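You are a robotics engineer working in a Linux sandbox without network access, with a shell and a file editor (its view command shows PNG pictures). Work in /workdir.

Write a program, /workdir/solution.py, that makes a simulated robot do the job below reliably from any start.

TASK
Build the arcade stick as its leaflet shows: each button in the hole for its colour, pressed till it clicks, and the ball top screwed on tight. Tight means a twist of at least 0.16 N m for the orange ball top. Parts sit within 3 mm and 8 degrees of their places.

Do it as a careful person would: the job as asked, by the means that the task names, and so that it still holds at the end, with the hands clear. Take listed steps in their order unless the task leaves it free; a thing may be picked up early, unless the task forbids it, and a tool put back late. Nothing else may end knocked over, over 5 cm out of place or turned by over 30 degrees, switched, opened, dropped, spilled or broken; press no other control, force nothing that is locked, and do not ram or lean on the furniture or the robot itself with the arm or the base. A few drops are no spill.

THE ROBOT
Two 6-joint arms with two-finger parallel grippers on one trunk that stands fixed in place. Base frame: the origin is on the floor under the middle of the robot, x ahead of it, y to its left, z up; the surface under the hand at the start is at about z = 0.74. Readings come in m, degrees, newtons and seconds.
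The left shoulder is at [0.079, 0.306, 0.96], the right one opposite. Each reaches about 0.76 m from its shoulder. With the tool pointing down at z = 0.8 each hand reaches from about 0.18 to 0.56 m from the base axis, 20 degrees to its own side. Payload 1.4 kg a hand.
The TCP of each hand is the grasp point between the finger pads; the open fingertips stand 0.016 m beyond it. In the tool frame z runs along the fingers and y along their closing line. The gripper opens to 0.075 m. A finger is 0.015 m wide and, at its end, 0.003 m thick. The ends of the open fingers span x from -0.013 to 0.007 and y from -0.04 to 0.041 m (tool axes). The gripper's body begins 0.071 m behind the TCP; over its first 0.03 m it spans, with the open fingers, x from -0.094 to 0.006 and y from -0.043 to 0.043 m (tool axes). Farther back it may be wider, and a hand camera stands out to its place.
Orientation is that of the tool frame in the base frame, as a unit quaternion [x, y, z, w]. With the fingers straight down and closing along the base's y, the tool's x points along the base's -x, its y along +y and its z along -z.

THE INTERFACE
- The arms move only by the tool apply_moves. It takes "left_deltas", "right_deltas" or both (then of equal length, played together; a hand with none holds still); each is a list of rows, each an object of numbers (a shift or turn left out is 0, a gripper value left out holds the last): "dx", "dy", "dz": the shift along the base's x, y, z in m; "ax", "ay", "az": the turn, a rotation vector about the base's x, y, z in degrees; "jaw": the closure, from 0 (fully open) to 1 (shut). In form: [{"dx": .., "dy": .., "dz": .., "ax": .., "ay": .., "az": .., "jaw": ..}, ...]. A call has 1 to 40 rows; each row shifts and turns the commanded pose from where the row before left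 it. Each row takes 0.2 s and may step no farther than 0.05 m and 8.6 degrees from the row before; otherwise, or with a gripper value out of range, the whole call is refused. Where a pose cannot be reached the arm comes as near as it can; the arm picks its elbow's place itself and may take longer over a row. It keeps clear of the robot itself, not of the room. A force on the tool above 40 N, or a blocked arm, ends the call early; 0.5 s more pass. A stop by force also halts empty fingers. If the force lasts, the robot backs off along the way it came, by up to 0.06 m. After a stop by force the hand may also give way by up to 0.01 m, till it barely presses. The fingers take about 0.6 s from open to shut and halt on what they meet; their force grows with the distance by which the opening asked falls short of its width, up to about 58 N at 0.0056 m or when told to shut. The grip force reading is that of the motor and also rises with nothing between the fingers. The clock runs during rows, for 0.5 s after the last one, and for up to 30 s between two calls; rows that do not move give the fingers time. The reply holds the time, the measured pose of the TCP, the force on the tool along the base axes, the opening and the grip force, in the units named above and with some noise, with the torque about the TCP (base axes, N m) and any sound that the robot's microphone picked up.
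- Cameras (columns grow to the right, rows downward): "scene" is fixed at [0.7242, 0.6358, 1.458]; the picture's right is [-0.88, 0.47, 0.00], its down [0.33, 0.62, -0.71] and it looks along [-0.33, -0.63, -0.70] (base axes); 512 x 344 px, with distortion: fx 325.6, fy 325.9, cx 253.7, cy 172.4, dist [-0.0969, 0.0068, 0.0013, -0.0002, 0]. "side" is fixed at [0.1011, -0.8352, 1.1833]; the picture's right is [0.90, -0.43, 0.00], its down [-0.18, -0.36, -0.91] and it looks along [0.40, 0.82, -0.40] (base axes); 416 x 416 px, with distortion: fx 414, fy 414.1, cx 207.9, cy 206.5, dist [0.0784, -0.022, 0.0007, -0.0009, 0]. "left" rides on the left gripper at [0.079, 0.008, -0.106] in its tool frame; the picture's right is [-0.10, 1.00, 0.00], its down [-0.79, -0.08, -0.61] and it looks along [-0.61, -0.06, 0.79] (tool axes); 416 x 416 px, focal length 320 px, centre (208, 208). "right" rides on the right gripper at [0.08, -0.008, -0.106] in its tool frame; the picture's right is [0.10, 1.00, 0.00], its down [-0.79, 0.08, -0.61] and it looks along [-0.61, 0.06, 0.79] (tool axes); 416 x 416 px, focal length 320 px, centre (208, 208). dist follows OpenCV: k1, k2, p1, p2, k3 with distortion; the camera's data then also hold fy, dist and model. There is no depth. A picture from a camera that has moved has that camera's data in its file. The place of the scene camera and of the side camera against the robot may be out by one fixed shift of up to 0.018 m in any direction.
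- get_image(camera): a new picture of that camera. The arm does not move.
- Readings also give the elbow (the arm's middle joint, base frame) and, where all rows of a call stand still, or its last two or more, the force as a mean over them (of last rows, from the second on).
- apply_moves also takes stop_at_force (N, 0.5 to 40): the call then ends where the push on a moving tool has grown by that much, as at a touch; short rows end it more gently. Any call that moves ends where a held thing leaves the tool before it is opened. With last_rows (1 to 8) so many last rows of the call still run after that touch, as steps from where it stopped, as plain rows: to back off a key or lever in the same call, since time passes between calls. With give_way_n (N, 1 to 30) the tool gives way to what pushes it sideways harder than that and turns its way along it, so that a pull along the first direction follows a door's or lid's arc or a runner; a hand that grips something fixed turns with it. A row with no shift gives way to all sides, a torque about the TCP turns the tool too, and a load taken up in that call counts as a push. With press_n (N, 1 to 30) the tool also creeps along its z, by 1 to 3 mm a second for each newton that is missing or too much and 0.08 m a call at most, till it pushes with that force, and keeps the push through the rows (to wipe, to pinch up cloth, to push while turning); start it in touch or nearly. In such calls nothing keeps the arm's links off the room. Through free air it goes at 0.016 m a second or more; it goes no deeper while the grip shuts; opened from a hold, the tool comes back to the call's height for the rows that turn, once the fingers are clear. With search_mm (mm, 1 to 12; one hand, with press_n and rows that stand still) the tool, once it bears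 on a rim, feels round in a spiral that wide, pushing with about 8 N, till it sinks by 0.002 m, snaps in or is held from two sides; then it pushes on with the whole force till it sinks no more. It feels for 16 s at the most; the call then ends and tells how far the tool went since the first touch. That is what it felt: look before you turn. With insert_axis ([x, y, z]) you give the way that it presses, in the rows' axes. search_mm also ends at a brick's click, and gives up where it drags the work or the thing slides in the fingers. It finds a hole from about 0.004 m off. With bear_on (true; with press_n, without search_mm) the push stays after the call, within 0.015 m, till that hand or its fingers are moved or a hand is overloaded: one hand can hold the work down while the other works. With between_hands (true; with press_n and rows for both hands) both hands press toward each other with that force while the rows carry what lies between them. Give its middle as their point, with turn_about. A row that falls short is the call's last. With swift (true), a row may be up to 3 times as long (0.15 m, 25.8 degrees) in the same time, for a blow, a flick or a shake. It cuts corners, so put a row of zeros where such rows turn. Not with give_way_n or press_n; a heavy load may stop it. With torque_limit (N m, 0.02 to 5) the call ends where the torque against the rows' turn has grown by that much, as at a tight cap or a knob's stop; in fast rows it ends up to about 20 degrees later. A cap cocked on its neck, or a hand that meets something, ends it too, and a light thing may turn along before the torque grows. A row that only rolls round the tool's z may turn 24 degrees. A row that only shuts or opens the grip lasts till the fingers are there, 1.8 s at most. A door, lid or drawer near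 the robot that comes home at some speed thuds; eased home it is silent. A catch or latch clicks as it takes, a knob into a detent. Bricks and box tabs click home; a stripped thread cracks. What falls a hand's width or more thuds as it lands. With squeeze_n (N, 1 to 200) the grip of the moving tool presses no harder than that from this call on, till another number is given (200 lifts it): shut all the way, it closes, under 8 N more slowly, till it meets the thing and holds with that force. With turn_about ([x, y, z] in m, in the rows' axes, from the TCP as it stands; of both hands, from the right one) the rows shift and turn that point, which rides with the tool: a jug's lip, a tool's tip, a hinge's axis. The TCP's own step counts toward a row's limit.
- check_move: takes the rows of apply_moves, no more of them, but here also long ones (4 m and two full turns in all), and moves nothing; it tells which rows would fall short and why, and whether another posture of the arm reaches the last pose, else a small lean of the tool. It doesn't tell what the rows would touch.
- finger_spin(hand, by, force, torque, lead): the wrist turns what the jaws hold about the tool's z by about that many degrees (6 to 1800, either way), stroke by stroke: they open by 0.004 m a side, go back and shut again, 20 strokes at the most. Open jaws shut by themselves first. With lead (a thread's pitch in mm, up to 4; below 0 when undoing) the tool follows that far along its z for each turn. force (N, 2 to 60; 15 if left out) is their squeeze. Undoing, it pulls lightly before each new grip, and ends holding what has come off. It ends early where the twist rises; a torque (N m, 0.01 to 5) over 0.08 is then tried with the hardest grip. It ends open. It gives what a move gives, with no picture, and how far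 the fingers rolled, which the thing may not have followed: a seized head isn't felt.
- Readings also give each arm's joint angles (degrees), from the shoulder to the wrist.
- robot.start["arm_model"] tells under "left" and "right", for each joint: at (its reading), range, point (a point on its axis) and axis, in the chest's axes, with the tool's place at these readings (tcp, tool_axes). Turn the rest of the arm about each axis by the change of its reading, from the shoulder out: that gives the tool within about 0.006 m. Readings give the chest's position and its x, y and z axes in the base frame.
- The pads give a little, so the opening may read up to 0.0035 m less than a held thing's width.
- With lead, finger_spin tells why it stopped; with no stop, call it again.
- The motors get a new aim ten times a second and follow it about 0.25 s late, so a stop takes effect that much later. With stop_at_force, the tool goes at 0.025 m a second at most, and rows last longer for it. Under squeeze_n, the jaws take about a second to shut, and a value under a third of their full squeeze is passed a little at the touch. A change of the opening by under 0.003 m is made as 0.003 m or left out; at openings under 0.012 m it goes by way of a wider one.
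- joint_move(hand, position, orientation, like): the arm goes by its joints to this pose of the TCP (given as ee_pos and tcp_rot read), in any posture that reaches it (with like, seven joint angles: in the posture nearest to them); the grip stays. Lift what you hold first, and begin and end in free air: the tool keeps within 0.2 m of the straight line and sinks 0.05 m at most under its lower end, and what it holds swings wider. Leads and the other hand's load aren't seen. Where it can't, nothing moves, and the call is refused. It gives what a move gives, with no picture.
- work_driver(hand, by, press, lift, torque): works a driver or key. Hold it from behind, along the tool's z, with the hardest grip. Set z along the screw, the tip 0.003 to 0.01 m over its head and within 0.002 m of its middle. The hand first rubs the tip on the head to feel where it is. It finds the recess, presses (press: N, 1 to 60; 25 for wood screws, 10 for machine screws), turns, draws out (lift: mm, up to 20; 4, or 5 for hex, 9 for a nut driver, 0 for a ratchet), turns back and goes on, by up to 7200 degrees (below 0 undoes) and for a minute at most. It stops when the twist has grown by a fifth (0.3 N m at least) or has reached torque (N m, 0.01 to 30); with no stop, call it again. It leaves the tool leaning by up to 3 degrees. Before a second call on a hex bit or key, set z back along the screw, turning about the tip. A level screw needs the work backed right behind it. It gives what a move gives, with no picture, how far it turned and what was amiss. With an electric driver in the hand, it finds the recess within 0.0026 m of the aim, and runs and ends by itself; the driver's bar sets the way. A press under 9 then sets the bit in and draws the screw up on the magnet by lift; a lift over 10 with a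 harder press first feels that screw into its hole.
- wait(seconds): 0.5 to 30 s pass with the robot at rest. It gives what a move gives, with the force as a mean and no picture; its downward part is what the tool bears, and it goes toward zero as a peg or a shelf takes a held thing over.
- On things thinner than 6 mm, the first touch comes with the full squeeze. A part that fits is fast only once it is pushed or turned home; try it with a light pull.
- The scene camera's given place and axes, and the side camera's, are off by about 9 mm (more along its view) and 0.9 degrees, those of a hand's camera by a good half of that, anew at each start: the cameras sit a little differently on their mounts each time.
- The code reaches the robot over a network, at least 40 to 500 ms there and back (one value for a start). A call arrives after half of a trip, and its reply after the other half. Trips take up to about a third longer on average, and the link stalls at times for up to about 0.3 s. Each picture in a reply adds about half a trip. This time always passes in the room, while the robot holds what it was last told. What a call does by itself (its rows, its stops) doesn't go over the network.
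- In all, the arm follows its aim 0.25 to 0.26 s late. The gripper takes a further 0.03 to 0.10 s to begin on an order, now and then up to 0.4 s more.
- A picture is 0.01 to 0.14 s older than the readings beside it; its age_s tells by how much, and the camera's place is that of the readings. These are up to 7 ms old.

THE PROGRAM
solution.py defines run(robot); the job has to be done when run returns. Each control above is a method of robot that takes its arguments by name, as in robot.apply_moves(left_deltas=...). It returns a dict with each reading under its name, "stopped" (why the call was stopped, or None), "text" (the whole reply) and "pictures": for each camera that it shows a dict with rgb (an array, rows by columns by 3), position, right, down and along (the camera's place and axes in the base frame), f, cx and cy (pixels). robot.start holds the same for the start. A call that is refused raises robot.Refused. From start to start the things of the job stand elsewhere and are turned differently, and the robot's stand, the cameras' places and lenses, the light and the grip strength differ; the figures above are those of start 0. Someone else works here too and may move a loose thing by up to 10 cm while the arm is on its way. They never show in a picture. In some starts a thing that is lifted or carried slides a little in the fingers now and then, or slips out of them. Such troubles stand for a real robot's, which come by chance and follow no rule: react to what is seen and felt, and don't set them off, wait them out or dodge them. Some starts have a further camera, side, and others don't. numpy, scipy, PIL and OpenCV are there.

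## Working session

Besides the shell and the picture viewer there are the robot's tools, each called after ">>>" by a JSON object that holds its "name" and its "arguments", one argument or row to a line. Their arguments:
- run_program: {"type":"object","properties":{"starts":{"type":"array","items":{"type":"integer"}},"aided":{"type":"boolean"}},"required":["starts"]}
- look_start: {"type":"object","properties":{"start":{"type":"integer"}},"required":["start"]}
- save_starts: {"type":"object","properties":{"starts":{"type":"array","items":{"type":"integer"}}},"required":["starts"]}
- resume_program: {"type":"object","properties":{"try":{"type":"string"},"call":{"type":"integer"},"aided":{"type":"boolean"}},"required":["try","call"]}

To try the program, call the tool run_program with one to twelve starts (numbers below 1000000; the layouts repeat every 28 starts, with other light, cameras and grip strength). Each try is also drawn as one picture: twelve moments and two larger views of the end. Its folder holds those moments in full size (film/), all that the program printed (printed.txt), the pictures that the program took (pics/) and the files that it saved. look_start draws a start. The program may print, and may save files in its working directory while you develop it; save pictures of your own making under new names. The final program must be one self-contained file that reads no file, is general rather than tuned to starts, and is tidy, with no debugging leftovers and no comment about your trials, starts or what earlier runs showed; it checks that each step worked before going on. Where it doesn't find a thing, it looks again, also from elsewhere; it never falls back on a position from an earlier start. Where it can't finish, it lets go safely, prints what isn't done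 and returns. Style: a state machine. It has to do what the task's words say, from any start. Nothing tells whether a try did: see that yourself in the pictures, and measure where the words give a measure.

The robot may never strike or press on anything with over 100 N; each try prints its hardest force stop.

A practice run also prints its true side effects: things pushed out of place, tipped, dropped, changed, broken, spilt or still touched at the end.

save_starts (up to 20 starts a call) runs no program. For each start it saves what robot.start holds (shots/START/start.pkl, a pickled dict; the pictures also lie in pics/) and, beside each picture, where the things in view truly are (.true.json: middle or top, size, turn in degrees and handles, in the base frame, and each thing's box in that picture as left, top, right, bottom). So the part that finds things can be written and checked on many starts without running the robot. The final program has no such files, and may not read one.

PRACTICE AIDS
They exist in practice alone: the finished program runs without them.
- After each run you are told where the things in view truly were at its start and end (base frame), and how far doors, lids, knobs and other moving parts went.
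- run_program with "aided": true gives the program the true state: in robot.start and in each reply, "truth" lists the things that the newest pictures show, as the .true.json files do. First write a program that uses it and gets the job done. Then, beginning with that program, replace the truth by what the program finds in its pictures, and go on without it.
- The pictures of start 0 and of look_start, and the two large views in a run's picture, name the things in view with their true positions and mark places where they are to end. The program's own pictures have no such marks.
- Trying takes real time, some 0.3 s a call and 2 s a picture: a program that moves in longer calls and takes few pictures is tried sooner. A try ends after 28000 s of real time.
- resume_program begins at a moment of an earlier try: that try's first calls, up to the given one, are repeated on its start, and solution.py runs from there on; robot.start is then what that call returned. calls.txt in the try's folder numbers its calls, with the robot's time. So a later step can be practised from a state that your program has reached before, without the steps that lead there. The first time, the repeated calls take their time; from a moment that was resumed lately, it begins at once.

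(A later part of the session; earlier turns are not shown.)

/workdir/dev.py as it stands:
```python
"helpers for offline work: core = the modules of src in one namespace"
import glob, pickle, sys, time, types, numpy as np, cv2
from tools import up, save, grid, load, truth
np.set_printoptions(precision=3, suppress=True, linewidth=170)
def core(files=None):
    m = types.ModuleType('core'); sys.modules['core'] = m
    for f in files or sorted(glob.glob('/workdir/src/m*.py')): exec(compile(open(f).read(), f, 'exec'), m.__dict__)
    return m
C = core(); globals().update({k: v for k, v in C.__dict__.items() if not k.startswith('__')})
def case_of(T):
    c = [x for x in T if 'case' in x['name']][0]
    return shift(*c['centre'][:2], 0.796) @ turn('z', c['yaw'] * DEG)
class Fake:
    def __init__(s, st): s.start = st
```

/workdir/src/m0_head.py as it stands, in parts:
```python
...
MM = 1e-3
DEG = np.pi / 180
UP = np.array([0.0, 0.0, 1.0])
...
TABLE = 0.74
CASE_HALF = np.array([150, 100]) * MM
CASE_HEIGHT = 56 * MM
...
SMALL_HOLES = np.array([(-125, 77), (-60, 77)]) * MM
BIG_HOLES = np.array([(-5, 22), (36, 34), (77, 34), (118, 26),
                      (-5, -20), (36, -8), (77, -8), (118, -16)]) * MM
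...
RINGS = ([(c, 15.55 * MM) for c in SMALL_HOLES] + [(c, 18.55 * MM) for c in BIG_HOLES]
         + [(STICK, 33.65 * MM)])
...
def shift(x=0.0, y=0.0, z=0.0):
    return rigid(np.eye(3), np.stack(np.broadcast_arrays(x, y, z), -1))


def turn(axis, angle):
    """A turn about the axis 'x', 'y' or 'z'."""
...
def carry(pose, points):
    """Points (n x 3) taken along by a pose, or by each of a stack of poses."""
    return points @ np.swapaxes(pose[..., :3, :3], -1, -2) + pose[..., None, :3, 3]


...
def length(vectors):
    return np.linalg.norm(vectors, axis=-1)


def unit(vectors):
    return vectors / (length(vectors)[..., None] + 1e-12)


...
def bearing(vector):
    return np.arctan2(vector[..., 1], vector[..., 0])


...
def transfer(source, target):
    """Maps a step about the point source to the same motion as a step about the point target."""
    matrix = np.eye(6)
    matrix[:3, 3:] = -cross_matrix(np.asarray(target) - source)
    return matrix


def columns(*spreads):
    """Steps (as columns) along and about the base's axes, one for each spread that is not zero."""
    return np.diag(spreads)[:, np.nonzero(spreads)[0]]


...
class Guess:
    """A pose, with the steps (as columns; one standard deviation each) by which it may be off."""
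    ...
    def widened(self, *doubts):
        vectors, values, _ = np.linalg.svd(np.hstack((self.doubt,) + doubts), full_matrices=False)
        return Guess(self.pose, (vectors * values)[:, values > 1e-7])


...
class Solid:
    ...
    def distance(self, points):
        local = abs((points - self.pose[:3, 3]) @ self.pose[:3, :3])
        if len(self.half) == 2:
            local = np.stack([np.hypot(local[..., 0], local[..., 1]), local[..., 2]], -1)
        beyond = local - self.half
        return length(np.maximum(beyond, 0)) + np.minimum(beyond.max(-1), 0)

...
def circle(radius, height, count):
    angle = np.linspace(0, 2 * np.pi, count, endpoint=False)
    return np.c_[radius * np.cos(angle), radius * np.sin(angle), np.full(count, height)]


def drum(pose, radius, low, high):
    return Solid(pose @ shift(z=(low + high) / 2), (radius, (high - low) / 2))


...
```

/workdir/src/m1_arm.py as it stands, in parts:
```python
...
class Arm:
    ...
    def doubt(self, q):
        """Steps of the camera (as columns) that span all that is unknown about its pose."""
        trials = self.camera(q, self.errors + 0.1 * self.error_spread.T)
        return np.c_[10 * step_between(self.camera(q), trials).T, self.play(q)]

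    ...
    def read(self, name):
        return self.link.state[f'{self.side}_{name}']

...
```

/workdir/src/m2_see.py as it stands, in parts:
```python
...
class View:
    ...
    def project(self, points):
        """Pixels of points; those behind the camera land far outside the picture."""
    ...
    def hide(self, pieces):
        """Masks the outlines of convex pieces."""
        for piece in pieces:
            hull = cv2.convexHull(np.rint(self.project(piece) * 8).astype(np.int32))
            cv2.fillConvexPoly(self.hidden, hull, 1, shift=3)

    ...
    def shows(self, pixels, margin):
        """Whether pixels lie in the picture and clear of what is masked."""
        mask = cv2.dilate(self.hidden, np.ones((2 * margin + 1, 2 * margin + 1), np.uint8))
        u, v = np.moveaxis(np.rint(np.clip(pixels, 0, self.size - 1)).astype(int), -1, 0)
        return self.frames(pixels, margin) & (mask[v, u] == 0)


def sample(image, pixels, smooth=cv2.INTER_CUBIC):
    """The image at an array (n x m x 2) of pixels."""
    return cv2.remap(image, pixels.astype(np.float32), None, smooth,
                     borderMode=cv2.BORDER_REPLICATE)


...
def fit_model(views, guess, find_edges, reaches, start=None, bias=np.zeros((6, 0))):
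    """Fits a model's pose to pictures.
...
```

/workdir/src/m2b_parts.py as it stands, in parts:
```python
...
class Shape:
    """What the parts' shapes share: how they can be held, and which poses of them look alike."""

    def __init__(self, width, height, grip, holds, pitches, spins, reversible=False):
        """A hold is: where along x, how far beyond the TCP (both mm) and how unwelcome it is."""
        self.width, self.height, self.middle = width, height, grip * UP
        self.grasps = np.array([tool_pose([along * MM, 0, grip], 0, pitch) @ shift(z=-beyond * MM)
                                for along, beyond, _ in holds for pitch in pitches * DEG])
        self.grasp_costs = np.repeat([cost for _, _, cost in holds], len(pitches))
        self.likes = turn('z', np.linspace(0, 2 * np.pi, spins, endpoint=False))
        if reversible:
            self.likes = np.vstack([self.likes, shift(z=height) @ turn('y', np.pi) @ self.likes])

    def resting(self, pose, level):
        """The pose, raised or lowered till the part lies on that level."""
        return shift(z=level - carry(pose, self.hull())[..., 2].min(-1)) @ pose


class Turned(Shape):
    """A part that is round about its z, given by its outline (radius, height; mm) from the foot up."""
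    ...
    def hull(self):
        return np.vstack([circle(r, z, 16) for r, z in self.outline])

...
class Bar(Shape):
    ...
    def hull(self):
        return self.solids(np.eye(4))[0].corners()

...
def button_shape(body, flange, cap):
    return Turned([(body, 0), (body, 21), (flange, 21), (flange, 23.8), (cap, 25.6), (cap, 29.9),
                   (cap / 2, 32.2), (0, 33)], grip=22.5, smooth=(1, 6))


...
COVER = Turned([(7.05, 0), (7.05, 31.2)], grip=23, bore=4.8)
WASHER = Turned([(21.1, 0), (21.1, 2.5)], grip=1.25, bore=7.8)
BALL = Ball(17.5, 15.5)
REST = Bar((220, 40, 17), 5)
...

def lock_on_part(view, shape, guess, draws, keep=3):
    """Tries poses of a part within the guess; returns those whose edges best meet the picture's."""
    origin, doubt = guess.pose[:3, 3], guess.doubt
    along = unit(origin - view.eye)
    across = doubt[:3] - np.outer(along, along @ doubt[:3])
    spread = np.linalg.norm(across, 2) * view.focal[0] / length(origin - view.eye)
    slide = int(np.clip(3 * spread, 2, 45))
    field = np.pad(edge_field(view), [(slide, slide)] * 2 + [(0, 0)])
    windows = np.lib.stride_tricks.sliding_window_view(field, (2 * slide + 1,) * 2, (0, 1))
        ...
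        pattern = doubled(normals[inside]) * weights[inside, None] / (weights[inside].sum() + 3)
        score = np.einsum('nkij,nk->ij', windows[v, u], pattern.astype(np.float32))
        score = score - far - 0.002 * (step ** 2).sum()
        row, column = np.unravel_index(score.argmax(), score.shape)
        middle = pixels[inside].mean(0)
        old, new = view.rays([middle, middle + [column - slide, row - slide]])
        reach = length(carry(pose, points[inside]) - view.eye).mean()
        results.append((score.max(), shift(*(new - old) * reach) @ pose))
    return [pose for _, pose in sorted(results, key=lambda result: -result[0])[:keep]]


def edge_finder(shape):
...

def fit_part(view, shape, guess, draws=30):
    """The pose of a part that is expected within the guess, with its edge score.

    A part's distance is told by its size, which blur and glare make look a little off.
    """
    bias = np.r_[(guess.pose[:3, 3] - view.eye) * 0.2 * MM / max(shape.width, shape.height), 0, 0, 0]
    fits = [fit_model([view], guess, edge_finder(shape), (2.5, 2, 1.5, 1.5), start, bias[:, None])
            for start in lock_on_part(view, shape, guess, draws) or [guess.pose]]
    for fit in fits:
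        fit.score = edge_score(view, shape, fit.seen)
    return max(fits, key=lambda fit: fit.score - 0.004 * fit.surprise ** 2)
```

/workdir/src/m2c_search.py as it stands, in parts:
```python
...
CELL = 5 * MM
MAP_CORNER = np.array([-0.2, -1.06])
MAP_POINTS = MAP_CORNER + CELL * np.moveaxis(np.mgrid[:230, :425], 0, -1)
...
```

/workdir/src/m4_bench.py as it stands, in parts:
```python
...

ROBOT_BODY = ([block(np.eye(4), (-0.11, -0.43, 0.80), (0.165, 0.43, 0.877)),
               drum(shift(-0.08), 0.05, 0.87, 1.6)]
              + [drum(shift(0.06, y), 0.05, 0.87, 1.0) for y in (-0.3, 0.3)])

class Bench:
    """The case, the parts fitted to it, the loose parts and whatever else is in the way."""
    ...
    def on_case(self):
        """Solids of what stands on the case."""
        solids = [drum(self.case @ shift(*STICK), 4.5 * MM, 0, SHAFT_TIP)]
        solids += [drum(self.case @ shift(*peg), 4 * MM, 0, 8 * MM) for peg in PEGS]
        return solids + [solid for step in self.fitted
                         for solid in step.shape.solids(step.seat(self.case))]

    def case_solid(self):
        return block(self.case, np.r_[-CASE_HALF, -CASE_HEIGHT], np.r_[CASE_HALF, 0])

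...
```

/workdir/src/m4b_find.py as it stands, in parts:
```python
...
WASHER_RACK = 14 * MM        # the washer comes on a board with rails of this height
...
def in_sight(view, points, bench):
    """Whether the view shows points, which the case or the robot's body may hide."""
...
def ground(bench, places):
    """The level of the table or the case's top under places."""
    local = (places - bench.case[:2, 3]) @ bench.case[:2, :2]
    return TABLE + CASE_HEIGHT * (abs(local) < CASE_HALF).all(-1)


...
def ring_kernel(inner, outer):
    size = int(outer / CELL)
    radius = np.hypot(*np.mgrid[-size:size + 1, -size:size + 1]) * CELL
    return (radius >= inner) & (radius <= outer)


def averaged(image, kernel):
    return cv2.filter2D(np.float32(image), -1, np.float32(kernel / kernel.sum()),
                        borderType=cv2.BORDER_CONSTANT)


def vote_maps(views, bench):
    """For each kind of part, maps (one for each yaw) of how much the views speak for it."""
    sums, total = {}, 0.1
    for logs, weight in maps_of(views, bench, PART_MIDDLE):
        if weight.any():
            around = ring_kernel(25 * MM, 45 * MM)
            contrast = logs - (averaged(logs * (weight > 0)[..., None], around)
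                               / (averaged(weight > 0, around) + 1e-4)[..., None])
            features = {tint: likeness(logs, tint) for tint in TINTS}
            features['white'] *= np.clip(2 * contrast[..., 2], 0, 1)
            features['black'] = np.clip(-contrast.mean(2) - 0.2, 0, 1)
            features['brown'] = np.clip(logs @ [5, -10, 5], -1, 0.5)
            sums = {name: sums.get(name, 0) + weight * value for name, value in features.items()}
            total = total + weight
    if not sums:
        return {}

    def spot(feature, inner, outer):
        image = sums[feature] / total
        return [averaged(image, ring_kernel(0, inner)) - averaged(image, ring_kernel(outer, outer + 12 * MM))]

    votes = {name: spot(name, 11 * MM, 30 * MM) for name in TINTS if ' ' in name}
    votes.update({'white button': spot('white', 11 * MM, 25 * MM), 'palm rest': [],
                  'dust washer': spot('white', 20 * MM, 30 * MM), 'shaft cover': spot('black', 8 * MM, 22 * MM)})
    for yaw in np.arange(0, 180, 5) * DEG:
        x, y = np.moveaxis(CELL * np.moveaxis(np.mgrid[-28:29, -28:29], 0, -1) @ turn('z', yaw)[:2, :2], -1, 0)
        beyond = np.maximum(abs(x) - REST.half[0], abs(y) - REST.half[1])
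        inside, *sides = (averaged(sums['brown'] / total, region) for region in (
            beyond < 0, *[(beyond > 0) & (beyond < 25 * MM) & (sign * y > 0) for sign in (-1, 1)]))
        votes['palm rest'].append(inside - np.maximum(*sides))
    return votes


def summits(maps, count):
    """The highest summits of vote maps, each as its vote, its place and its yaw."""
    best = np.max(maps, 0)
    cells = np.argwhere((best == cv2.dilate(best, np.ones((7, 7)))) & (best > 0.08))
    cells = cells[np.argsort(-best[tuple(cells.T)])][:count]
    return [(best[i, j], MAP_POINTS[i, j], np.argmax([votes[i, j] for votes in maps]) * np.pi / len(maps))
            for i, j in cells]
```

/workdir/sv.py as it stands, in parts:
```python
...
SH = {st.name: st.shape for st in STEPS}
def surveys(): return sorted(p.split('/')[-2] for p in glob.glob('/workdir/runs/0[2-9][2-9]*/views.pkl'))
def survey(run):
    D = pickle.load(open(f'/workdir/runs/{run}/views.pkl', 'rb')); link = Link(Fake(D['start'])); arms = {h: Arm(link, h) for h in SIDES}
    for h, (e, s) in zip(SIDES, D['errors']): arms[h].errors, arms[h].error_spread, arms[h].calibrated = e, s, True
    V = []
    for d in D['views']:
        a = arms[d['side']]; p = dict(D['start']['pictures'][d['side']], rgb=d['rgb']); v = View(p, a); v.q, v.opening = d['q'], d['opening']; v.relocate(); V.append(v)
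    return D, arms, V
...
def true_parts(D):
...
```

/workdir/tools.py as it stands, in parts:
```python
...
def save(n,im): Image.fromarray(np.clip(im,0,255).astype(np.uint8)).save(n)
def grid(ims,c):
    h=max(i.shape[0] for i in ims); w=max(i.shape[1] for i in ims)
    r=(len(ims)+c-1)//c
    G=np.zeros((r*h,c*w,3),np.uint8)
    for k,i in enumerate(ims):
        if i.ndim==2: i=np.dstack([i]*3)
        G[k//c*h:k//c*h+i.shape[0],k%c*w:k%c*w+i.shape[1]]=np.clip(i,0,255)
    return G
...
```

View /workdir/v/a.png

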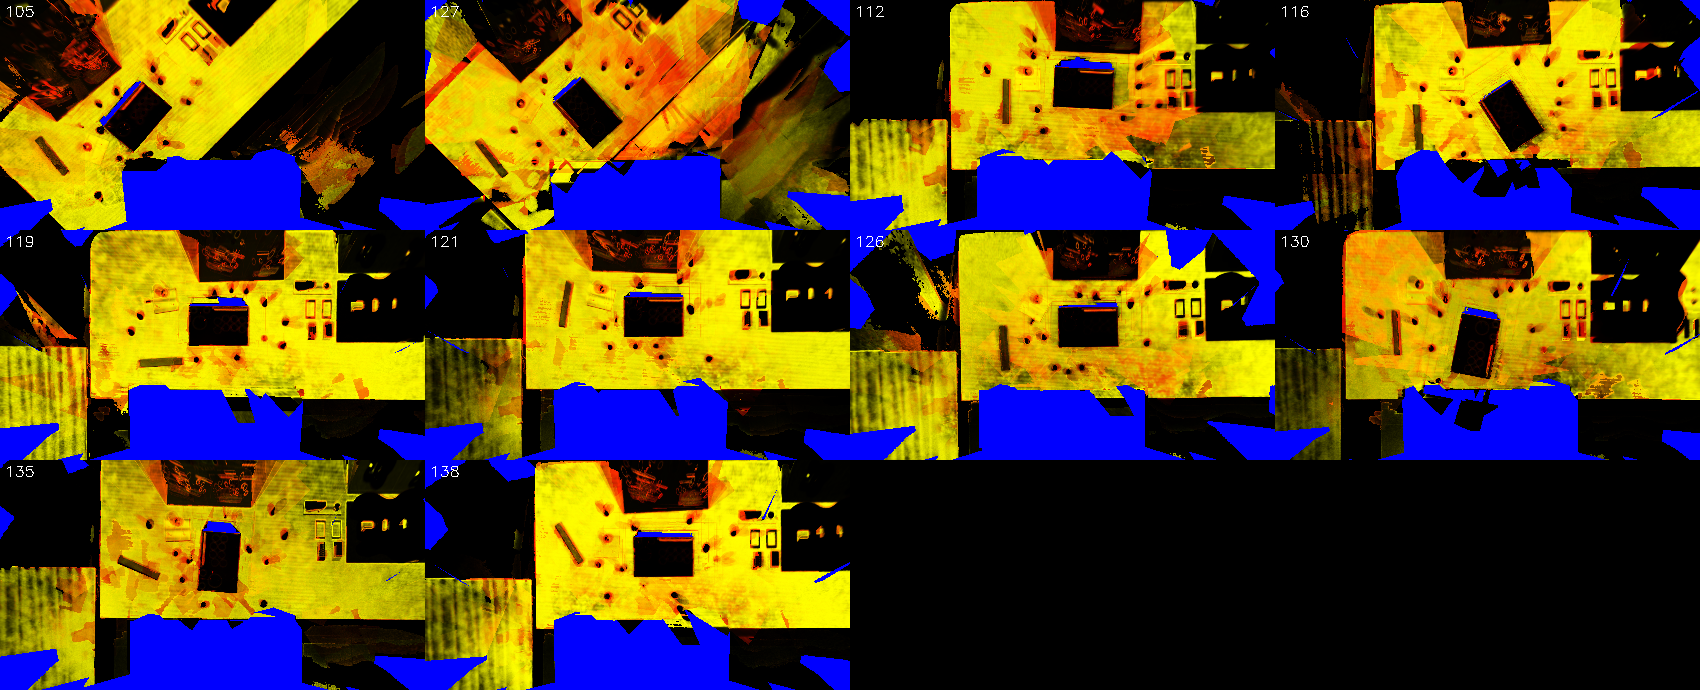

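```bash
cd /workdir && python3 - <<'EOF'
p='/workdir/src/m4b_find.py'; s=open(p).read()
s=s.replace("""    sums, total = {}, 0.1
""","""    sums, total, wood = {}, 0.1, 0
""").replace("""            total = total + weight
    if not sums:
        return {}

    def spot(feature, inner, outer):
        image = sums[feature] / total
        return [averaged(image, ring_kernel(0, inner)) - averaged(image, ring_kernel(outer, outer + 12 * MM))]
""","""            total, wood = total + weight, np.maximum(wood, features['wood'] * (weight > 0))
    if not sums:
        return {}
    floor = (wood > 0.4) | (total <= 0.1) | (ground(bench, MAP_POINTS) > TABLE)
    possible = (length(MAP_POINTS[..., None, :] - ARM_BASES).min(-1) < 0.76) & np.all(
        [length(MAP_POINTS - solid.pose[:2, 3]) > 10 * MM for solid in bench.on_case()], 0)

    def spot(feature, inner, outer):
        image, around = sums[feature] / total, ring_kernel(outer, outer + 12 * MM)
        return [(averaged(image, ring_kernel(0, inner)) - averaged(image, around))
                * averaged(floor, around) ** 2 * possible]
""").replace("""'shaft cover': spot('black', 8 * MM, 22 * MM)})
""","""'shaft cover': spot('black', 8 * MM, 22 * MM)})
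    for middle, radius in RINGS[:-1]:
        hole = carry(bench.case, np.array([[*middle, 0]]))[0, :2]
        votes['shaft cover'][0][length(MAP_POINTS - hole) < radius + 12 * MM] = 0
""")
s+='''

def best_views(views, bench, points, count):
    """The views that show the points best, taken from places apart from each other."""
    middle, chosen = points.mean(0), []
    merits = [in_sight(view, points, bench).mean() ** 2 / length(middle - view.eye) for view in views]
    for k in np.argsort(merits)[::-1]:
        if merits[k] > max(0.3 * max(merits), 0.5) and len(chosen) < count and all(
                length(views[k].eye - view.eye) > 30 * MM for view in chosen):
            chosen.append(views[k])
    return chosen


def fit_in_views(views, shape, guess, draws):
    """Fits a part to one view after the other. Returns the pose and the mean of the edge scores."""
    scores = []
    for view in views:
        blur = transfer(view.eye, guess.pose[:3, 3]) @ view.arm.doubt(view.q)
        guess = fit_part(view, shape, guess, draws, blur)
        scores.append(guess.score - 0.004 * guess.surprise ** 2)
    return guess, float(np.mean(scores))


def resting_guesses(shape, place, yaw, level):
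    """The ways in which a part may lie at a place, the usual one first."""
    levels = [level + WASHER_RACK, level] if shape is WASHER and level == TABLE else [level]
    ways = [(yaw, tilt, level) for level in levels for tilt in shape.stands]
    ways += [(turned, tilt, level) for tilt in shape.lies
             for turned in np.arange(0, 180 if shape.reversible else 360, 30) * DEG]
    for turned, tilt, level in ways:
        middle = shift(*place) @ turn('z', turned) @ turn('y', tilt)
        pose = shape.resting(middle @ shift(z=-shape.height / 2), level)
        swing = 10 * DEG if tilt in shape.lies else 3 * DEG * (shape is REST)
        pivot = transfer(np.r_[place, level], pose[:3, 3])
        yield Guess(pose, pivot @ columns(6 * MM, 6 * MM, 0.5 * MM, 0, 0, swing))


def examine(views, bench, shape, place, yaw):
    """How the views show a part to lie at about a place, and the edge score for it."""
    guesses = list(resting_guesses(shape, place, yaw, ground(bench, place)))
    views = best_views(views, bench, carry(guesses[0].pose, shape.hull()), 3)
    if not views:
        return None, 0.0
    results = [fit_in_views(views, shape, guess, 6) for guess in guesses]
    return results, len(views)
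'''
open(p,'w').write(s)
p='/workdir/src/m2b_parts.py'; s=open(p).read()
s=s.replace("""def fit_part(view, shape, guess, draws=30):
    \"\"\"The pose of a part that is expected within the guess, with its edge score.

    A part's distance is told by its size, which blur and glare make look a little off.
    \"\"\"
    bias = np.r_[(guess.pose[:3, 3] - view.eye) * 0.2 * MM / max(shape.width, shape.height), 0, 0, 0]
    fits = [fit_model([view], guess, edge_finder(shape), (2.5, 2, 1.5, 1.5), start, bias[:, None])
            for start in lock_on_part(view, shape, guess, draws) or [guess.pose]]
""","""def fit_part(view, shape, guess, draws=30, blur=np.zeros((6, 0))):
    \"\"\"The pose of a part that is expected within the guess, with its edge score.

    The columns of blur are steps by which the camera's own pose makes the part seem off. Besides,
    a part's distance is told by its size, which glare and softness make look a little off.
    \"\"\"
    size = np.r_[(guess.pose[:3, 3] - view.eye) * 0.2 * MM / max(shape.width, shape.height), 0, 0, 0]
    blur = Guess(guess.pose, size[:, None]).widened(blur).doubt
    starts = lock_on_part(view, shape, guess.widened(blur), draws) or [guess.pose]
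    fits = [fit_model([view], guess, edge_finder(shape), (2.5, 2, 1.5, 1.5), start, blur) for start in starts]
""")
s=s.replace("""        self.width, self.height, self.middle = width, height, grip * UP
""","""        self.width, self.height, self.middle, self.reversible = width, height, grip * UP, reversible
""").replace('''    """What the parts' shapes share: how they can be held, and which poses of them look alike."""
''','''    """What the parts' shapes share: how they can be held, and which poses of them look alike."""

    stands, lies = (0.0,), ()      # the tilts at which it rests on an end, and on its side
''').replace("""    return Turned([(body, 0), (body, 21), (flange, 21), (flange, 23.8), (cap, 25.6), (cap, 29.9),
                   (cap / 2, 32.2), (0, 33)], grip=22.5, smooth=(1, 6))
""","""    shape = Turned([(body, 0), (body, 21), (flange, 21), (flange, 23.8), (cap, 25.6), (cap, 29.9),
                    (cap / 2, 32.2), (0, 33)], grip=22.5, smooth=(1, 6))
    shape.stands, shape.lies = (0.0, np.pi), (np.arctan2(21, flange - body),)
    return shape
""").replace("""WASHER = Turned(""","""COVER.lies = (np.pi / 2,)
WASHER = Turned(""").replace("""def lock_on_part(view, shape, guess, draws, keep=3):""","""def lock_on_part(view, shape, guess, draws):""").replace("key=lambda result: -result[0])[:keep]]","key=lambda result: -result[0])[:1 + draws // 15][:3]]")
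open(p,'w').write(s)
p='/workdir/src/m4_bench.py'; s=open(p).read()
s=s.replace("""ROBOT_BODY = ([block""","""ARM_BASES = np.array([(0.06, 0.3), (0.06, -0.3)])
ROBOT_BODY = ([block""").replace("[drum(shift(0.06, y), 0.05, 0.87, 1.0) for y in (-0.3, 0.3)])","[drum(shift(*base), 0.05, 0.87, 1.0) for base in ARM_BASES])")
open(p,'w').write(s)
EOF
cat > t19.py <<'EOF'
from sv import *
for r in surveys()[int(sys.argv[1])::2]:
    D,arms,V=survey(r); B=Bench(); B.case=D['case']; t0=time.time(); M=vote_maps(V,B); T=true_parts(D); o=''
    for n in SH:
        tp=[(carry(P,sh.hull()).mean(0)[:2],P) for m,sh,P in T if m==n]; o+=' | '+n[:3]
        for vote,p,yaw in summits(M[n],len(tp)+(3 if n[:3] in('whi','sha') else 1)):
            d,P=min(((length(p-x),P) for x,P in tp),key=lambda a:a[0]); R,nv=examine(V,B,SH[n],p,yaw)
            if R is None: o+=' none'; continue
            sc=[x[1] for x in R]; g=R[np.argmax(sc)][0]
            o+=' %d:%d/%d'%(vote*100,sc[0]*100,max(sc[1:]+[0])*100)+('(%d,n%d)'%(length(carry(g.pose,SH[n].hull()).mean(0)-carry(P,SH[n].hull()).mean(0))*1e3,nv) if d<0.02 else 'x')
    print(r[9:],o,'%.1fs'%(time.time()-t0),flush=True)
EOF
export OMP_NUM_THREADS=1 OPENBLAS_NUM_THREADS=1; python3 t19.py 0 & python3 t19.py 1; wait
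```

```text
127  | whi 59:68/49(3,n3) 43:29/31x none 31:11/15x | pur 64:66/52(1,n3) | red 54:74/56(2,n3) 50:73/68(2,n3) | yel 60:79/70(0,n3) 60:80/68(1,n3) 10:11/28x | gre 60:75/61(0,n3) 56:77/64(1,n3) 11:28/30x | blu 62:78/55(2,n3) 61:80/67(4,n3) | sha 76:7/33x 68:87/30(1,n3) 57:13/33x 53:72/68x | dus 62:90/88(0,n3) 39:41/34x | bal 62:61/0(4,n3) 11:37/0x | pal 76:79/0(1,n3) 36:19/0x 18.0s
105  | whi 80:65/40(0,n3) 54:21/26x 52:36/37x 43:3/20x | pur 61:70/56(1,n3) | red 58:68/53(1,n3) 58:76/60(1,n3) 11:6/14x | yel 53:75/58(1,n3) 51:65/58(3,n3) | gre 58:73/55(1,n3) 54:70/60(3,n3) 13:10/11x | blu 70:81/63(2,n3) 69:69/52(1,n3) | sha 64:87/45(2,n3) 63:17/27x 58:17/27x 56:3/34x | dus 71:92/90(3,n3) 47:28/32x | bal 71:69/0(3,n3) | pal 60:43/0(16,n3) 43:7/0x 19.2s
116  | whi 71:70/48(1,n3) 54:33/35x 48:22/27x 39:25/35x | pur 63:61/25(4,n3) | red 60:77/61(4,n3) 57:75/66(3,n3) 9:16/15x | yel 67:74/58(4,n3) 64:75/58(4,n3) | gre 62:69/56(6,n3) 52:75/54(3,n3) | blu 59:83/73(2,n3) 58:79/59(3,n3) 9:16/19x | sha 74:85/40(5,n3) 65:25/48x 57:18/33x 54:16/40x | dus 78:91/74(5,n3) 45:28/28x | bal 66:81/0(6,n3) none | pal 68:79/0(7,n3) 33:7/0x 17.9s
112  | whi 56:71/47(2,n3) 48:18/31x 48:32/38x 42:22/28x | pur 60:69/70(17,n3) | red 53:78/68(0,n3) 52:76/50(1,n3) 12:20/26x | yel 68:74/65(3,n3) 56:67/57(3,n3) | gre 63:62/49(4,n3) 49:73/59(4,n3) | blu 53:74/56(4,n3) 51:78/64(2,n3) | sha 72:-1/49x 65:9/26x 64:18/31x 56:4/19x | dus 77:92/84(3,n3) 36:31/33x | bal 85:73/0(3,n3) 10:6/0x | pal 81:83/0(4,n3) 44:29/0x 16.8s
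121  | whi 58:23/36x 56:69/44(4,n3) 44:7/30x 41:19/29x | pur 75:61/60(2,n3) | red 52:63/49(2,n3) 45:78/71(1,n3) | yel 72:74/62(2,n3) 65:72/61(3,n3) | gre 64:66/57(2,n3) 44:71/50(3,n3) | blu 63:78/59(2,n3) 62:53/47(4,n3) | sha 68:8/53x 66:10/22x 66:77/30(2,n3) 62:24/23x | dus 76:89/82(1,n3) 40:37/31x | bal 65:63/0(2,n3) 10:12/0x | pal 70:86/0(1,n3) 33:20/0x 16.5s
119  | whi 72:61/50(2,n3) 54:21/36x 40:18/31x 40:19/34x | pur 52:64/52(5,n3) 9:11/21x | red 57:60/43(1,n3) 53:75/62(2,n3) 9:6/21x | yel 66:76/60(5,n3) 64:65/51(3,n3) | gre 66:74/64(5,n3) 57:62/45(6,n3) | blu 66:73/58(1,n3) 65:63/50(5,n3) 9:15/27x | sha 83:26/30x 79:12/44x 63:10/66(4,n3) 54:25/47x | dus 75:82/69(4,n3) 44:47/47x | bal 55:49/0(4,n3) 11:11/0x | pal 63:88/0(2,n1) 30:37/0x 18.7s
130  | whi 69:66/55(2,n3) 52:23/39x 45:18/26x 44:10/28x | pur 64:69/59(1,n3) | red 58:71/57(1,n3) 43:61/50(2,n3) 10:15/30x | yel 57:77/70(1,n2) 53:76/52(0,n3) none | gre 65:69/61(1,n3) 61:73/65(1,n3) | blu 68:76/66(1,n3) 67:73/50(5,n3) | sha 69:8/41x 60:23/54x 56:8/34x 51:1/17x | dus 68:84/76(1,n3) 41:30/21x | bal 66:78/0(2,n3) | pal 81:73/0(2,n3) 34:31/0x 17.0s
126  | whi 69:61/39(3,n3) 54:18/37x 36:14/36x 31:17/34x | pur 73:63/59(5,n3) | red 58:78/62(1,n3) 55:81/65(2,n3) | yel 64:75/59(7,n3) 62:62/38(6,n3) | gre 60:74/68(6,n3) 50:73/58(3,n3) | blu 71:61/48(3,n3) 60:74/55(4,n3) 10:18/20x | sha 72:16/27x 70:16/25x 67:16/49x 67:1/22x | dus 78:84/54(6,n3) 42:35/27x | bal 70:80/0(3,n3) | pal 62:72/0(10,n2) 30:48/0x 16.9s
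135  | whi 66:61/44(3,n3) 50:23/35x 45:18/29x 34:24/37x | pur 67:63/50(2,n3) | red 52:77/61(1,n3) 39:86/85(3,n1) | yel 67:76/64(3,n3) 61:64/48(0,n3) | gre 65:63/32(2,n3) 60:80/56(1,n3) | blu 69:71/55(2,n3) 62:76/60(4,n3) | sha 79:81/37(2,n3) 63:16/22x 60:21/24x 59:24/28x | dus 71:85/73(3,n3) 42:27/29x | bal 66:71/0(3,n3) | pal 72:87/0(3,n3) 32:10/0x 15.3s
138  | whi 51:60/34(3,n3) 50:26/34x 34:18/35x 33:19/37x | pur 73:64/48(1,n3) | red 57:71/55(3,n3) 52:74/57(1,n3) | yel 71:75/59(2,n3) 64:73/56(0,n3) | gre 53:64/63(4,n3) 52:72/58(2,n3) | blu 62:67/50(3,n3) 49:70/57(2,n3) 8:4/16x | sha 74:21/26x 74:19/31x 72:22/26x 69:73/38(3,n3) | dus 75:83/67(2,n3) 42:46/46x | bal 66:67/0(0,n3) | pal 74:82/0(1,n3) 40:18/0x 18.1s
```

```bash
cd /workdir && cat > t21.py <<'EOF'
from sv import *
ims=[]
for r in ['022_start127','023_start112','023_start126','023_start130','023_start138']:
    D,arms,V=survey(r); B=Bench(); B.case=D['case']; M=vote_maps(V,B); T=true_parts(D); n='shaft cover'
    tp=[carry(P,sh.hull()).mean(0) for m,sh,P in T if m==n][0]
    for vote,p,yaw in summits(M[n],6)+[(M[n][0][tuple(np.rint((tp[:2]-MAP_CORNER)/CELL).astype(int))],tp[:2],0)]:
        P=shift(*p,ground(B,p)); vs=best_views(V,B,carry(P,COVER.hull()),3)
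        ims.append(draw2(vs[0],COVER,P,190,'%d n%d %.2f %.2f'%(vote*100,len(vs),*p),half=45) if vs else np.zeros((190,190,3)))
save('v/a.png',grid(ims,7))
EOF
echo "from lg import draw as draw2" >> sv.py; python3 t21.py
```

```text
(no output)
```

View /workdir/v/a.png

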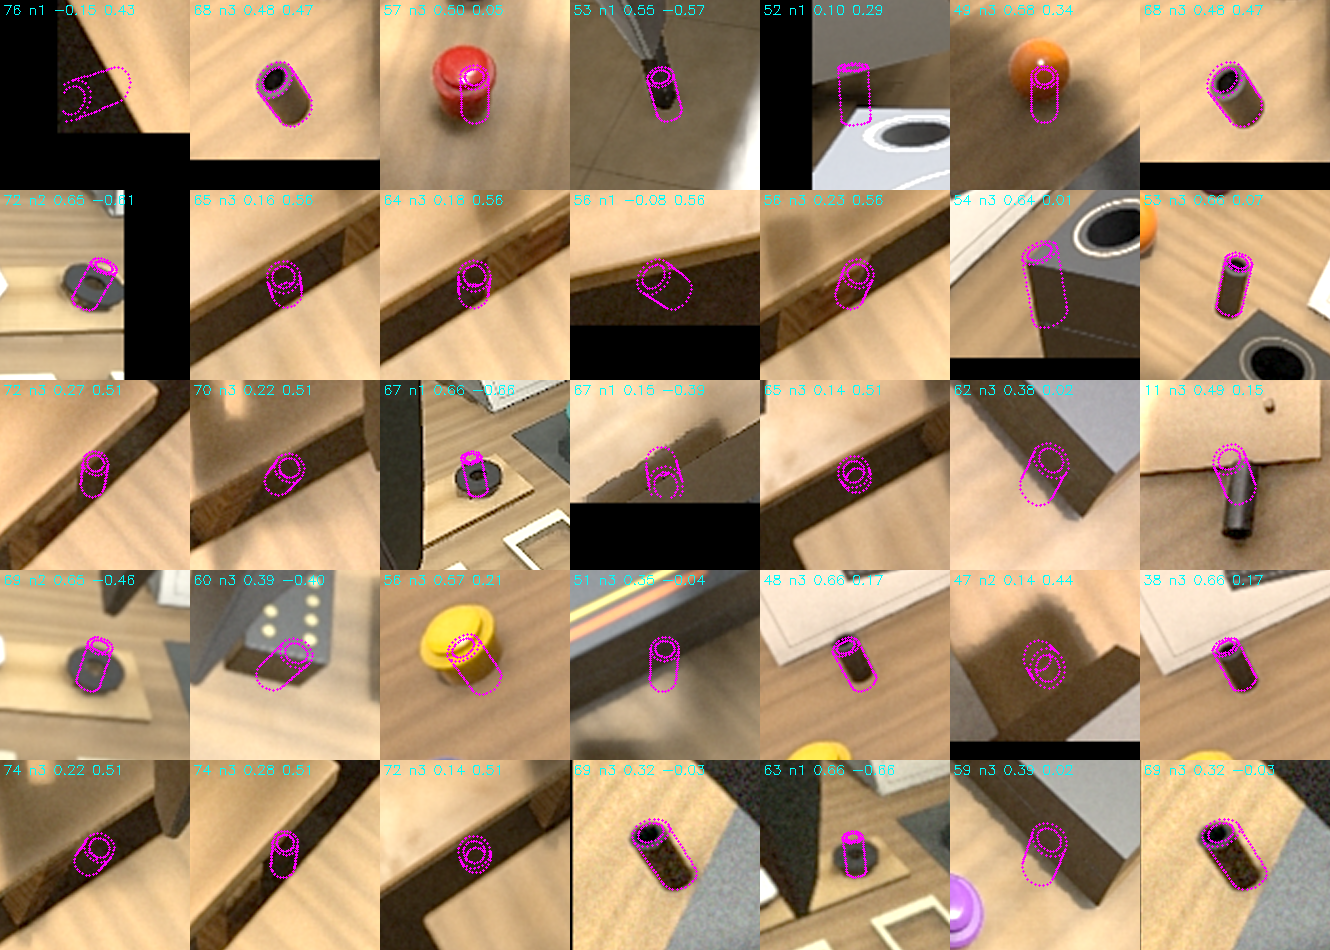

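```bash
cd /workdir && cat > src/m4b_find.py <<'EOF'


# ---------------------------------------------------------------------------------------------
# Finding the loose parts, and what else is on the table

WASHER_RACK = 14 * MM        # the washer comes on a board with rails of this height
BOARD_REACH = 0.115          # of that board, round the washer

# Colours, as log(red / green) and log(blue / green), with their spreads.
TINTS = {'red': (1.25, -0.4, 0.4, 0.4), 'yellow': (0.23, -1.7, 0.2, 0.65),
         'green': (-0.7, -0.8, 0.4, 0.4), 'blue': (-0.35, 0.55, 0.35, 0.35),
         'purple': (0.6, 0.7, 0.3, 0.4), 'orange': (0.75, -1.5, 0.2, 0.6),
         'white': (0.04, -0.1, 0.13, 0.22), 'wood': (0.23, -0.42, 0.13, 0.22)}

# For each kind of part: its colour, the height at which to look for it, the radius of a spot
# that it fills, and a radius beyond it (mm).
LOOKS = {**{f'{colour} button': (colour, 20, 11, 28)
            for colour in ('red', 'yellow', 'green', 'blue', 'purple', 'white')},
         'ball top': ('orange', 20, 11, 28), 'dust washer': ('white', 11, 20, 32),
         'shaft cover': ('black', 11, 8, 24), 'palm rest': ('brown', 11, 0, 0)}

PATCH = CELL * np.moveaxis(np.mgrid[-28:29, -28:29], 0, -1)


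def averaged(image, region):
    """For each cell of a map, its mean over a region of the PATCH round that cell."""
    margin = min(np.argwhere(region).min(), len(region) - 1 - np.argwhere(region).max())
    kernel = np.float32(region[margin:len(region) - margin, margin:len(region) - margin])
    return cv2.filter2D(np.float32(image), -1, kernel / kernel.sum(), borderType=cv2.BORDER_CONSTANT)


def ring(inner, outer):
    return (length(PATCH) >= inner) & (length(PATCH) <= outer)


def likeness(logs, shown, colour):
    """How much (up to 1) a map, given by the logarithms of its colours, shows a colour."""
    if colour == 'brown':
        return np.clip(logs @ [5, -10, 5], -1, 0.5)
    like = 1
    if colour in TINTS:
        red, blue, red_spread, blue_spread = TINTS[colour]
        like = np.exp(-((logs[..., 0] - logs[..., 1] - red) / red_spread) ** 2
                      - ((logs[..., 2] - logs[..., 1] - blue) / blue_spread) ** 2)
    if colour in ('white', 'black'):
        light, around = logs[..., 2] if colour == 'white' else logs.max(2), ring(25 * MM, 45 * MM)
        contrast = light - averaged(light * shown, around) / (averaged(shown, around) + 1e-4)
        like = like * np.clip(2 * contrast if colour == 'white' else -contrast - 0.2, 0, 1)
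    return like


def in_sight(view, points, bench):
    """Whether the view shows points, which the case or the robot's body may hide."""
    toward = unit(view.eye - points)
    shown = view.shows(view.project(points), 3) & (toward[..., 2] > np.sin(17 * DEG))
    points, toward, clear = points[shown], toward[shown], True
    for solid in (bench.case_solid(), ROBOT_BODY[0]):
        for height in solid.pose[2, 3] + solid.half[2] * np.array([-0.7, 0.2, 0.95]):
            way = np.maximum(height - points[:, 2:], 0) / toward[:, 2:]
            clear = clear & (solid.distance(points + way * toward) > 0)
    shown[shown] = clear
    return shown


def beyond_case(bench, places):
    return (abs((places - bench.case[:2, 3]) @ bench.case[:2, :2]) - CASE_HALF).max(-1)


def ground(bench, places):
    """The level of the table, or of the case's top, at places."""
    return TABLE + CASE_HEIGHT * (beyond_case(bench, places) < 0)


def colour_maps(views, bench, height, colours):
    """Maps of colours, as the views show them at a height over the ground; and where they do."""
    points = np.dstack([MAP_POINTS, ground(bench, MAP_POINTS) + height])
    sums, total = np.zeros((len(colours),) + points.shape[:2]), np.zeros(points.shape[:2])
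    for view in views:
        shown = in_sight(view, points, bench)
        image = sample(cv2.GaussianBlur(view.rgb, (0, 0), 1), view.project(points), cv2.INTER_LINEAR)
        weight = shown * (0.3 / length(points - view.eye)) ** 2
        sums += [weight * likeness(np.log(image + 8), shown, colour) for colour in colours]
        total += weight
    return dict(zip(colours, sums / (total + 0.1))), total > 0


def spot_votes(image, inner, outer):
    """How much a spot stands out against all sides."""
    sector = np.floor(bearing(PATCH) / (60 * DEG)) % 6
    sides = [averaged(image, ring(outer, outer + 14 * MM) & (sector == k)) for k in range(6)]
    return averaged(image, ring(0, inner)) - np.max(sides, 0)


def bar_votes(image, yaw):
    """How much a bar of the palm rest's size stands out against both sides."""
    local = PATCH @ turn('z', yaw)[:2, :2]
    beyond = (abs(local) - REST.half[:2]).max(-1)
    sides = [averaged(image, (beyond > 0) & (beyond < 25 * MM) & (sign * local[..., 1] > 0))
             for sign in (-1, 1)]
    return averaged(image, beyond < 0) - np.max(sides, 0)


def likely_places(views, bench, names):
    """For each kind of part, where the views seem to show it: each a place and a yaw, the best first."""
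    maps = {}
    for height in {LOOKS[name][1] for name in names}:
        colours = sorted({LOOKS[name][0] for name in names if LOOKS[name][1] == height})
        maps[height], seen = colour_maps(views, bench, height * MM, colours + ['wood'])
    floor = (maps[height]['wood'] > 0.15) | ~seen | (beyond_case(bench, MAP_POINTS) < 0)
    free = ((length(MAP_POINTS[..., None, :] - ARM_BASES).min(-1) < 0.77)
            & (abs(beyond_case(bench, MAP_POINTS)) > 6 * MM))
    for solid in bench.on_case():
        free &= solid.distance(np.dstack([MAP_POINTS, np.full(free.shape, solid.pose[2, 3])])) > 4 * MM
    holes = carry(bench.case, np.pad(np.vstack([SMALL_HOLES, BIG_HOLES]), [(0, 0), (0, 1)]))[:, :2]
    places = {}
    for name in names:
        colour, height, inner, outer = LOOKS[name]
        if inner:
            votes = spot_votes(maps[height][colour], inner * MM, outer * MM)[None]
        else:
            votes = np.array([bar_votes(maps[height][colour], yaw) for yaw in np.arange(0, 180, 5) * DEG])
        best = votes.max(0) * free * averaged(floor, ring(30 * MM, 60 * MM))
        if colour == 'black':
            best *= length(MAP_POINTS[..., None, :] - holes).min(-1) > 26 * MM
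        cells = np.argwhere((best == cv2.dilate(best, np.ones((9, 9)))) & (best > 0.12))
        places[name] = [(MAP_POINTS[i, j], votes[:, i, j].argmax() * np.pi / len(votes), best[i, j])
                        for i, j in cells[np.argsort(-best[tuple(cells.T)])][:6]]
    return places


def best_views(views, bench, points, count):
    """The views that show the points best, taken from places apart from each other."""
    middle, chosen = points.mean(0), []
    merits = [in_sight(view, points, bench).mean() ** 2 / length(middle - view.eye) for view in views]
    for k in np.argsort(merits)[::-1]:
        if merits[k] > max(0.3 * max(merits), 0.5) and len(chosen) < count and all(
                length(views[k].eye - view.eye) > 30 * MM for view in chosen):
            chosen.append(views[k])
    return chosen


def fit_in_views(views, shape, guess, draws):
    """Fits a part to one view after the other; its score is then the mean over the views."""
    scores = []
    for view in views:
        blur = transfer(view.eye, guess.pose[:3, 3]) @ view.arm.doubt(view.q)
        guess = fit_part(view, shape, guess, draws, blur)
        scores.append(guess.score - 0.004 * guess.surprise ** 2)
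    guess.score = sum(scores) / (len(scores) + 0.3)
    return guess


def resting_guesses(shape, place, yaw, level):
    """The ways in which a part may lie at a place, the usual one first."""
    levels = [level + WASHER_RACK, level] if shape is WASHER and level == TABLE else [level]
    ways = [(yaw, tilt, level) for level in levels for tilt in shape.stands]
    ways += [(turned, tilt, level) for tilt in shape.lies
             for turned in np.arange(0, 180 if shape.reversible else 360, 30) * DEG]
    for turned, tilt, level in ways:
        middle = shift(*place) @ turn('z', turned) @ turn('y', tilt)
        pose = shape.resting(middle @ shift(z=-shape.height / 2), level)
        swing = 10 * DEG if tilt in shape.lies else 3 * DEG * (shape is REST)
        pivot = transfer(np.r_[place, level], pose[:3, 3])
        yield Guess(pose, pivot @ columns(6 * MM, 6 * MM, 0.5 * MM, 0, 0, swing))


def examine(views, bench, shape, place, yaw):
    """How the views show a part to lie at about a place; or None."""
    guesses = list(resting_guesses(shape, place, yaw, ground(bench, place)))
    views = best_views(views, bench, carry(guesses[0].pose, shape.hull()), 3)
    if not views:
        return None
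    return [fit_in_views(views, shape, guess, 6) for guess in guesses], len(views)
EOF
cat > t19.py <<'EOF'
from sv import *
for r in surveys()[int(sys.argv[1])::2]:
    D,arms,V=survey(r); B=Bench(); B.case=D['case']; t0=time.time(); M=likely_places(V,B,list(SH)); t1=time.time(); T=true_parts(D); o=''
    for n in SH:
        tp=[(carry(P,sh.hull()).mean(0)[:2],P) for m,sh,P in T if m==n]; o+=' | '+n[:3]
        for p,yaw,vote in M[n]:
            d,P=min(((length(p-x),P) for x,P in tp),key=lambda a:a[0]); R=examine(V,B,SH[n],p,yaw)
            if R is None: o+=' none'; continue
            R,nv=R; sc=[x.score for x in R]; g=R[np.argmax(sc)]
            o+=' %d:%d/%d'%(vote*100,sc[0]*100,max(sc[1:]+[0])*100)+('(%d>%d)'%(d*1e3,length(carry(g.pose,SH[n].hull()).mean(0)-carry(P,SH[n].hull()).mean(0))*1e3) if d<0.02 else 'x')
    print(r[9:],o,'%.0f %.0fs'%(t1-t0,time.time()-t0),flush=True)
EOF
export OMP_NUM_THREADS=1 OPENBLAS_NUM_THREADS=1; python3 t19.py 0 & python3 t19.py 1; wait
```

```text
127  | whi 68:62/46(3>2) 57:31/34x 55:36/38x 51:3/18x 44:8/13x 38:14/30x | pur 61:60/48(1>1) | red 45:50/44(4>1) 41:69/54(6>2) | yel 59:73/62(6>1) 46:72/63(4>0) | gre 57:68/55(5>0) 53:70/59(6>1) | blu 61:73/61(4>2) 59:70/50(4>2) | sha 76:15/36x 74:6/25x 69:79/27(2>1) 55:15/32x 55:56/54x 54:10/41x | dus 57:75/67(4>1) 36:12/24x 34:21/20x 27:9/10x 22:28/28x 21:3/1x | bal 51:55/0(13>5) 14:51/0x | pal 77:72/0(5>2) 34:16/0x 33:24/0x 30:13/0x 26:30/0x 26:36/0x 4 20s
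105  | whi 84:59/38(3>1) 61:32/34x 53:17/19x 32:8/22x 32:18/31x 31:16/28x | pur 63:64/51(5>1) | red 42:61/49(9>1) 40:72/56(9>2) | yel 54:68/53(4>1) 46:59/52(1>3) | gre 58:64/56(6>2) 51:66/49(4>1) 17:10/13x | blu 70:63/47(8>1) 69:73/56(8>2) | sha 71:15/31x 57:20/28x 57:79/40(4>2) 54:11/30x 51:11/17x 51:23/32x | dus 67:83/82(3>3) 45:25/29x 28:14/6x 23:21/20x 20:18/14x 20:33/34x | bal 71:63/0(9>3) | pal 64:49/0(1>8) 42:6/0x 32:13/0x 25:30/0x 24:30/0x 24:4/0x 4 23s
116  | whi 77:63/47(6>1) 65:28/32x 59:12/14x 51:13/13x 35:18/20x 34:8/19x | pur 66:56/23(6>4) | red 42:68/60(4>2) 33:70/49(9>4) 12:12/13x | yel 66:68/53(9>4) 60:68/52(8>4) | gre 62:63/50(2>6) 48:68/50(8>2) | blu 62:75/66(9>2) 61:72/54(7>3) | sha 69:77/36(5>5) 62:14/25x 56:17/27x 54:17/32x 54:11/11x 53:15/31x | dus 73:83/68(2>5) 36:26/25x 34:6/4x 33:10/10x 32:8/4x 26:24/27x | bal 53:74/0(13>6) | pal 69:61/0(2>4) 29:6/0x 26:12/0x 26:28/0x 24:19/0x 22:3/0x 4 21s
112  | whi 70:64/41(5>3) 60:29/33x 52:17/18x 42:16/28x 35:13/27x 33:21/23x | pur 52:62/63(8>16) | red 49:71/61(4>0) 38:69/45(8>2) 14:21/17x | yel 64:68/58(5>3) 52:61/51(8>3) | gre 63:56/45(0>4) 48:66/55(9>4) | blu 52:67/52(6>4) 51:71/59(8>2) | sha 77:9/42x 75:18/24x 63:10/36x 60:24/25x 59:3/15x 55:17/27x | dus 71:83/74(2>3) 37:7/12x 26:18/16x 26:29/30x 21:9/9x 19:33/32x | bal 74:65/0(12>3) | pal 82:76/0(4>4) 38:27/0x 28:20/0x 27:19/0x 27:24/0x 25:12/0x 4 21s
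121  | whi 84:63/40(11>3) 68:23/32x 37:17/26x 36:17/28x 33:9/25x none | pur 72:55/53(4>2) | red 50:57/45(7>2) 38:71/61(7>1) | yel 70:67/56(3>2) 61:65/55(5>3) | gre 60:62/54(8>2) 43:64/45(10>4) | blu 65:71/55(0>2) 59:55/50(10>2) | sha 75:6/46x 70:21/34x 62:70/27(3>2) 61:17/46x 59:14/32x 51:17/19x | dus 72:80/75(2>1) 32:22/25x 27:13/21x 25:31/30x 21:14/12x 21:33/35x | bal 53:57/0(9>2) | pal 75:78/0(5>1) 24:19/0x 24:41/0x 22:14/0x 21:32/0x 21:1/0x 4 21s
119  | whi 85:56/45(5>2) 64:17/30x 47:15/18x none 39:15/28x 26:14/28x | pur 51:60/50(3>4) | red 53:54/39(4>1) 52:68/49(4>2) 12:7/16x | yel 63:69/55(3>5) 60:58/45(0>2) | gre 70:67/58(10>5) 61:56/41(13>6) | blu 68:66/54(8>1) 53:57/45(11>6) | sha 85:6/42x 73:20/23x 71:-2/61(8>4) 60:22/42x 58:8/31x 55:15/32x | dus 67:74/62(9>4) 39:24/26x 35:27/27x 32:7/9x none 22:10/9x | bal 53:44/0(7>4) 18:5/0x | pal 64:68/0(4>2) 29:32/0x none 25:5/0x 25:8/0x 23:6/0x 4 21s
130  | whi 75:60/50(2>2) 64:19/35x 37:18/27x 36:18/25x 31:8/22x 27:16/21x | pur 62:63/53(3>1) | red 40:65/52(10>1) 32:55/47(7>2) | yel 49:67/61(4>1) 44:69/47(8>1) | gre 63:62/57(5>0) 48:66/59(7>1) | blu 67:66/46(10>5) 67:70/58(4>1) | sha 78:7/35x 66:16/31x 55:15/33x 54:27/32x 52:13/50x 50:16/31x | dus 63:76/70(6>2) 40:27/19x 25:24/25x 20:33/24x 19:29/30x 19:19/20x | bal 54:71/0(8>3) | pal 79:66/0(3>1) 29:22/0x 27:29/0x 26:26/0x 25:38/0x 25:8/0x 4 21s
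126  | whi 64:18/36x 53:56/34(0>3) 47:10/13x 35:16/28x 34:13/20x 32:20/26x | pur 68:57/54(3>5) | red 50:74/59(9>2) 43:72/53(10>3) | yel 57:68/55(13>7) 54:56/36(9>7) | gre 53:67/62(9>6) 42:66/52(12>4) | blu 72:56/44(9>3) 61:67/50(7>4) | sha 69:12/37x 62:19/31x 56:18/28x 55:15/22x 53:14/24x 52:19/24x | dus 67:76/50(8>6) 31:9/13x 31:21/26x 26:9/11x 26:13/15x 24:15/16x | bal 61:73/0(7>2) | pal 59:62/0(8>10) 25:33/0x 25:38/0x 21:19/0x 21:23/0x 20:17/0x 4 20s
138  | whi 69:55/31(10>3) 57:24/32x none 29:19/25x 28:15/20x 27:13/32x | pur 71:58/44(1>1) | red 54:67/52(7>1) 45:64/49(5>2) | yel 65:69/51(8>2) 55:66/51(8>0) | gre 55:59/57(6>4) 52:65/53(9>2) | blu 52:58/56(7>4) 50:61/46(10>3) | sha 68:0/38x 65:62/35(6>2) 63:15/26x 60:18/29x 58:20/24x 57:17/28x | dus 67:75/61(4>2) 28:26/27x none 23:15/19x 22:19/22x 22:12/14x | bal 59:60/0(12>0) | pal 74:74/0(6>1) 39:13/0x 32:32/0x none 26:7/0x 23:10/0x 4 20s
135  | whi 66:54/41(2>2) 58:20/31x 39:13/26x 25:7/30x 22:17/28x 22:20/24x | pur 64:57/45(4>2) | red 46:70/56(6>1) 44:66/65(9>4) | yel 61:63/55(0>3) 51:58/44(2>0) | gre 61:57/29(6>2) 58:74/46(4>1) | blu 68:65/50(4>1) 65:69/55(6>3) | sha 79:4/45x 71:18/35x 64:19/37x 61:15/21x 58:16/35x 54:3/20x | dus 67:78/67(9>3) 36:23/25x 32:33/31x 19:15/15x 18:28/20x 15:19/16x | bal 66:65/0(9>3) | pal 70:78/0(4>3) 30:8/0x 26:27/0x 24:-2/0x 23:24/0x 22:-9/0x 4 21s
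```

```bash
cd /workdir && cat > t21.py <<'EOF'
from sv import *
ims=[]
for r in ['023_start112','023_start126','023_start130','023_start135']:
    D,arms,V=survey(r); B=Bench(); B.case=D['case']; T=true_parts(D); n='shaft cover'
    tp=[carry(P,sh.hull()).mean(0) for m,sh,P in T if m==n][0]; M,seen=colour_maps(V,B,0.011,['black','white','wood'])
    im=np.dstack([M['black'],M['white'],M['wood']*0.5]); im=up((im*255).clip(0,255).astype(np.uint8),2,cv2.INTER_NEAREST)
    pt=lambda p:tuple(int(x) for x in ((p[:2]-MAP_CORNER)/CELL*2)[::-1])
    for p,yaw,vote in likely_places(V,B,[n])[n]: cv2.circle(im,pt(p),12,(255,255,255),1)
    cv2.circle(im,pt(tp),15,(0,255,255),1); ims.append(im[::-1,::-1])
save('v/a.png',grid(ims,2))
EOF
python3 t21.py
```

```text
(no output)
```

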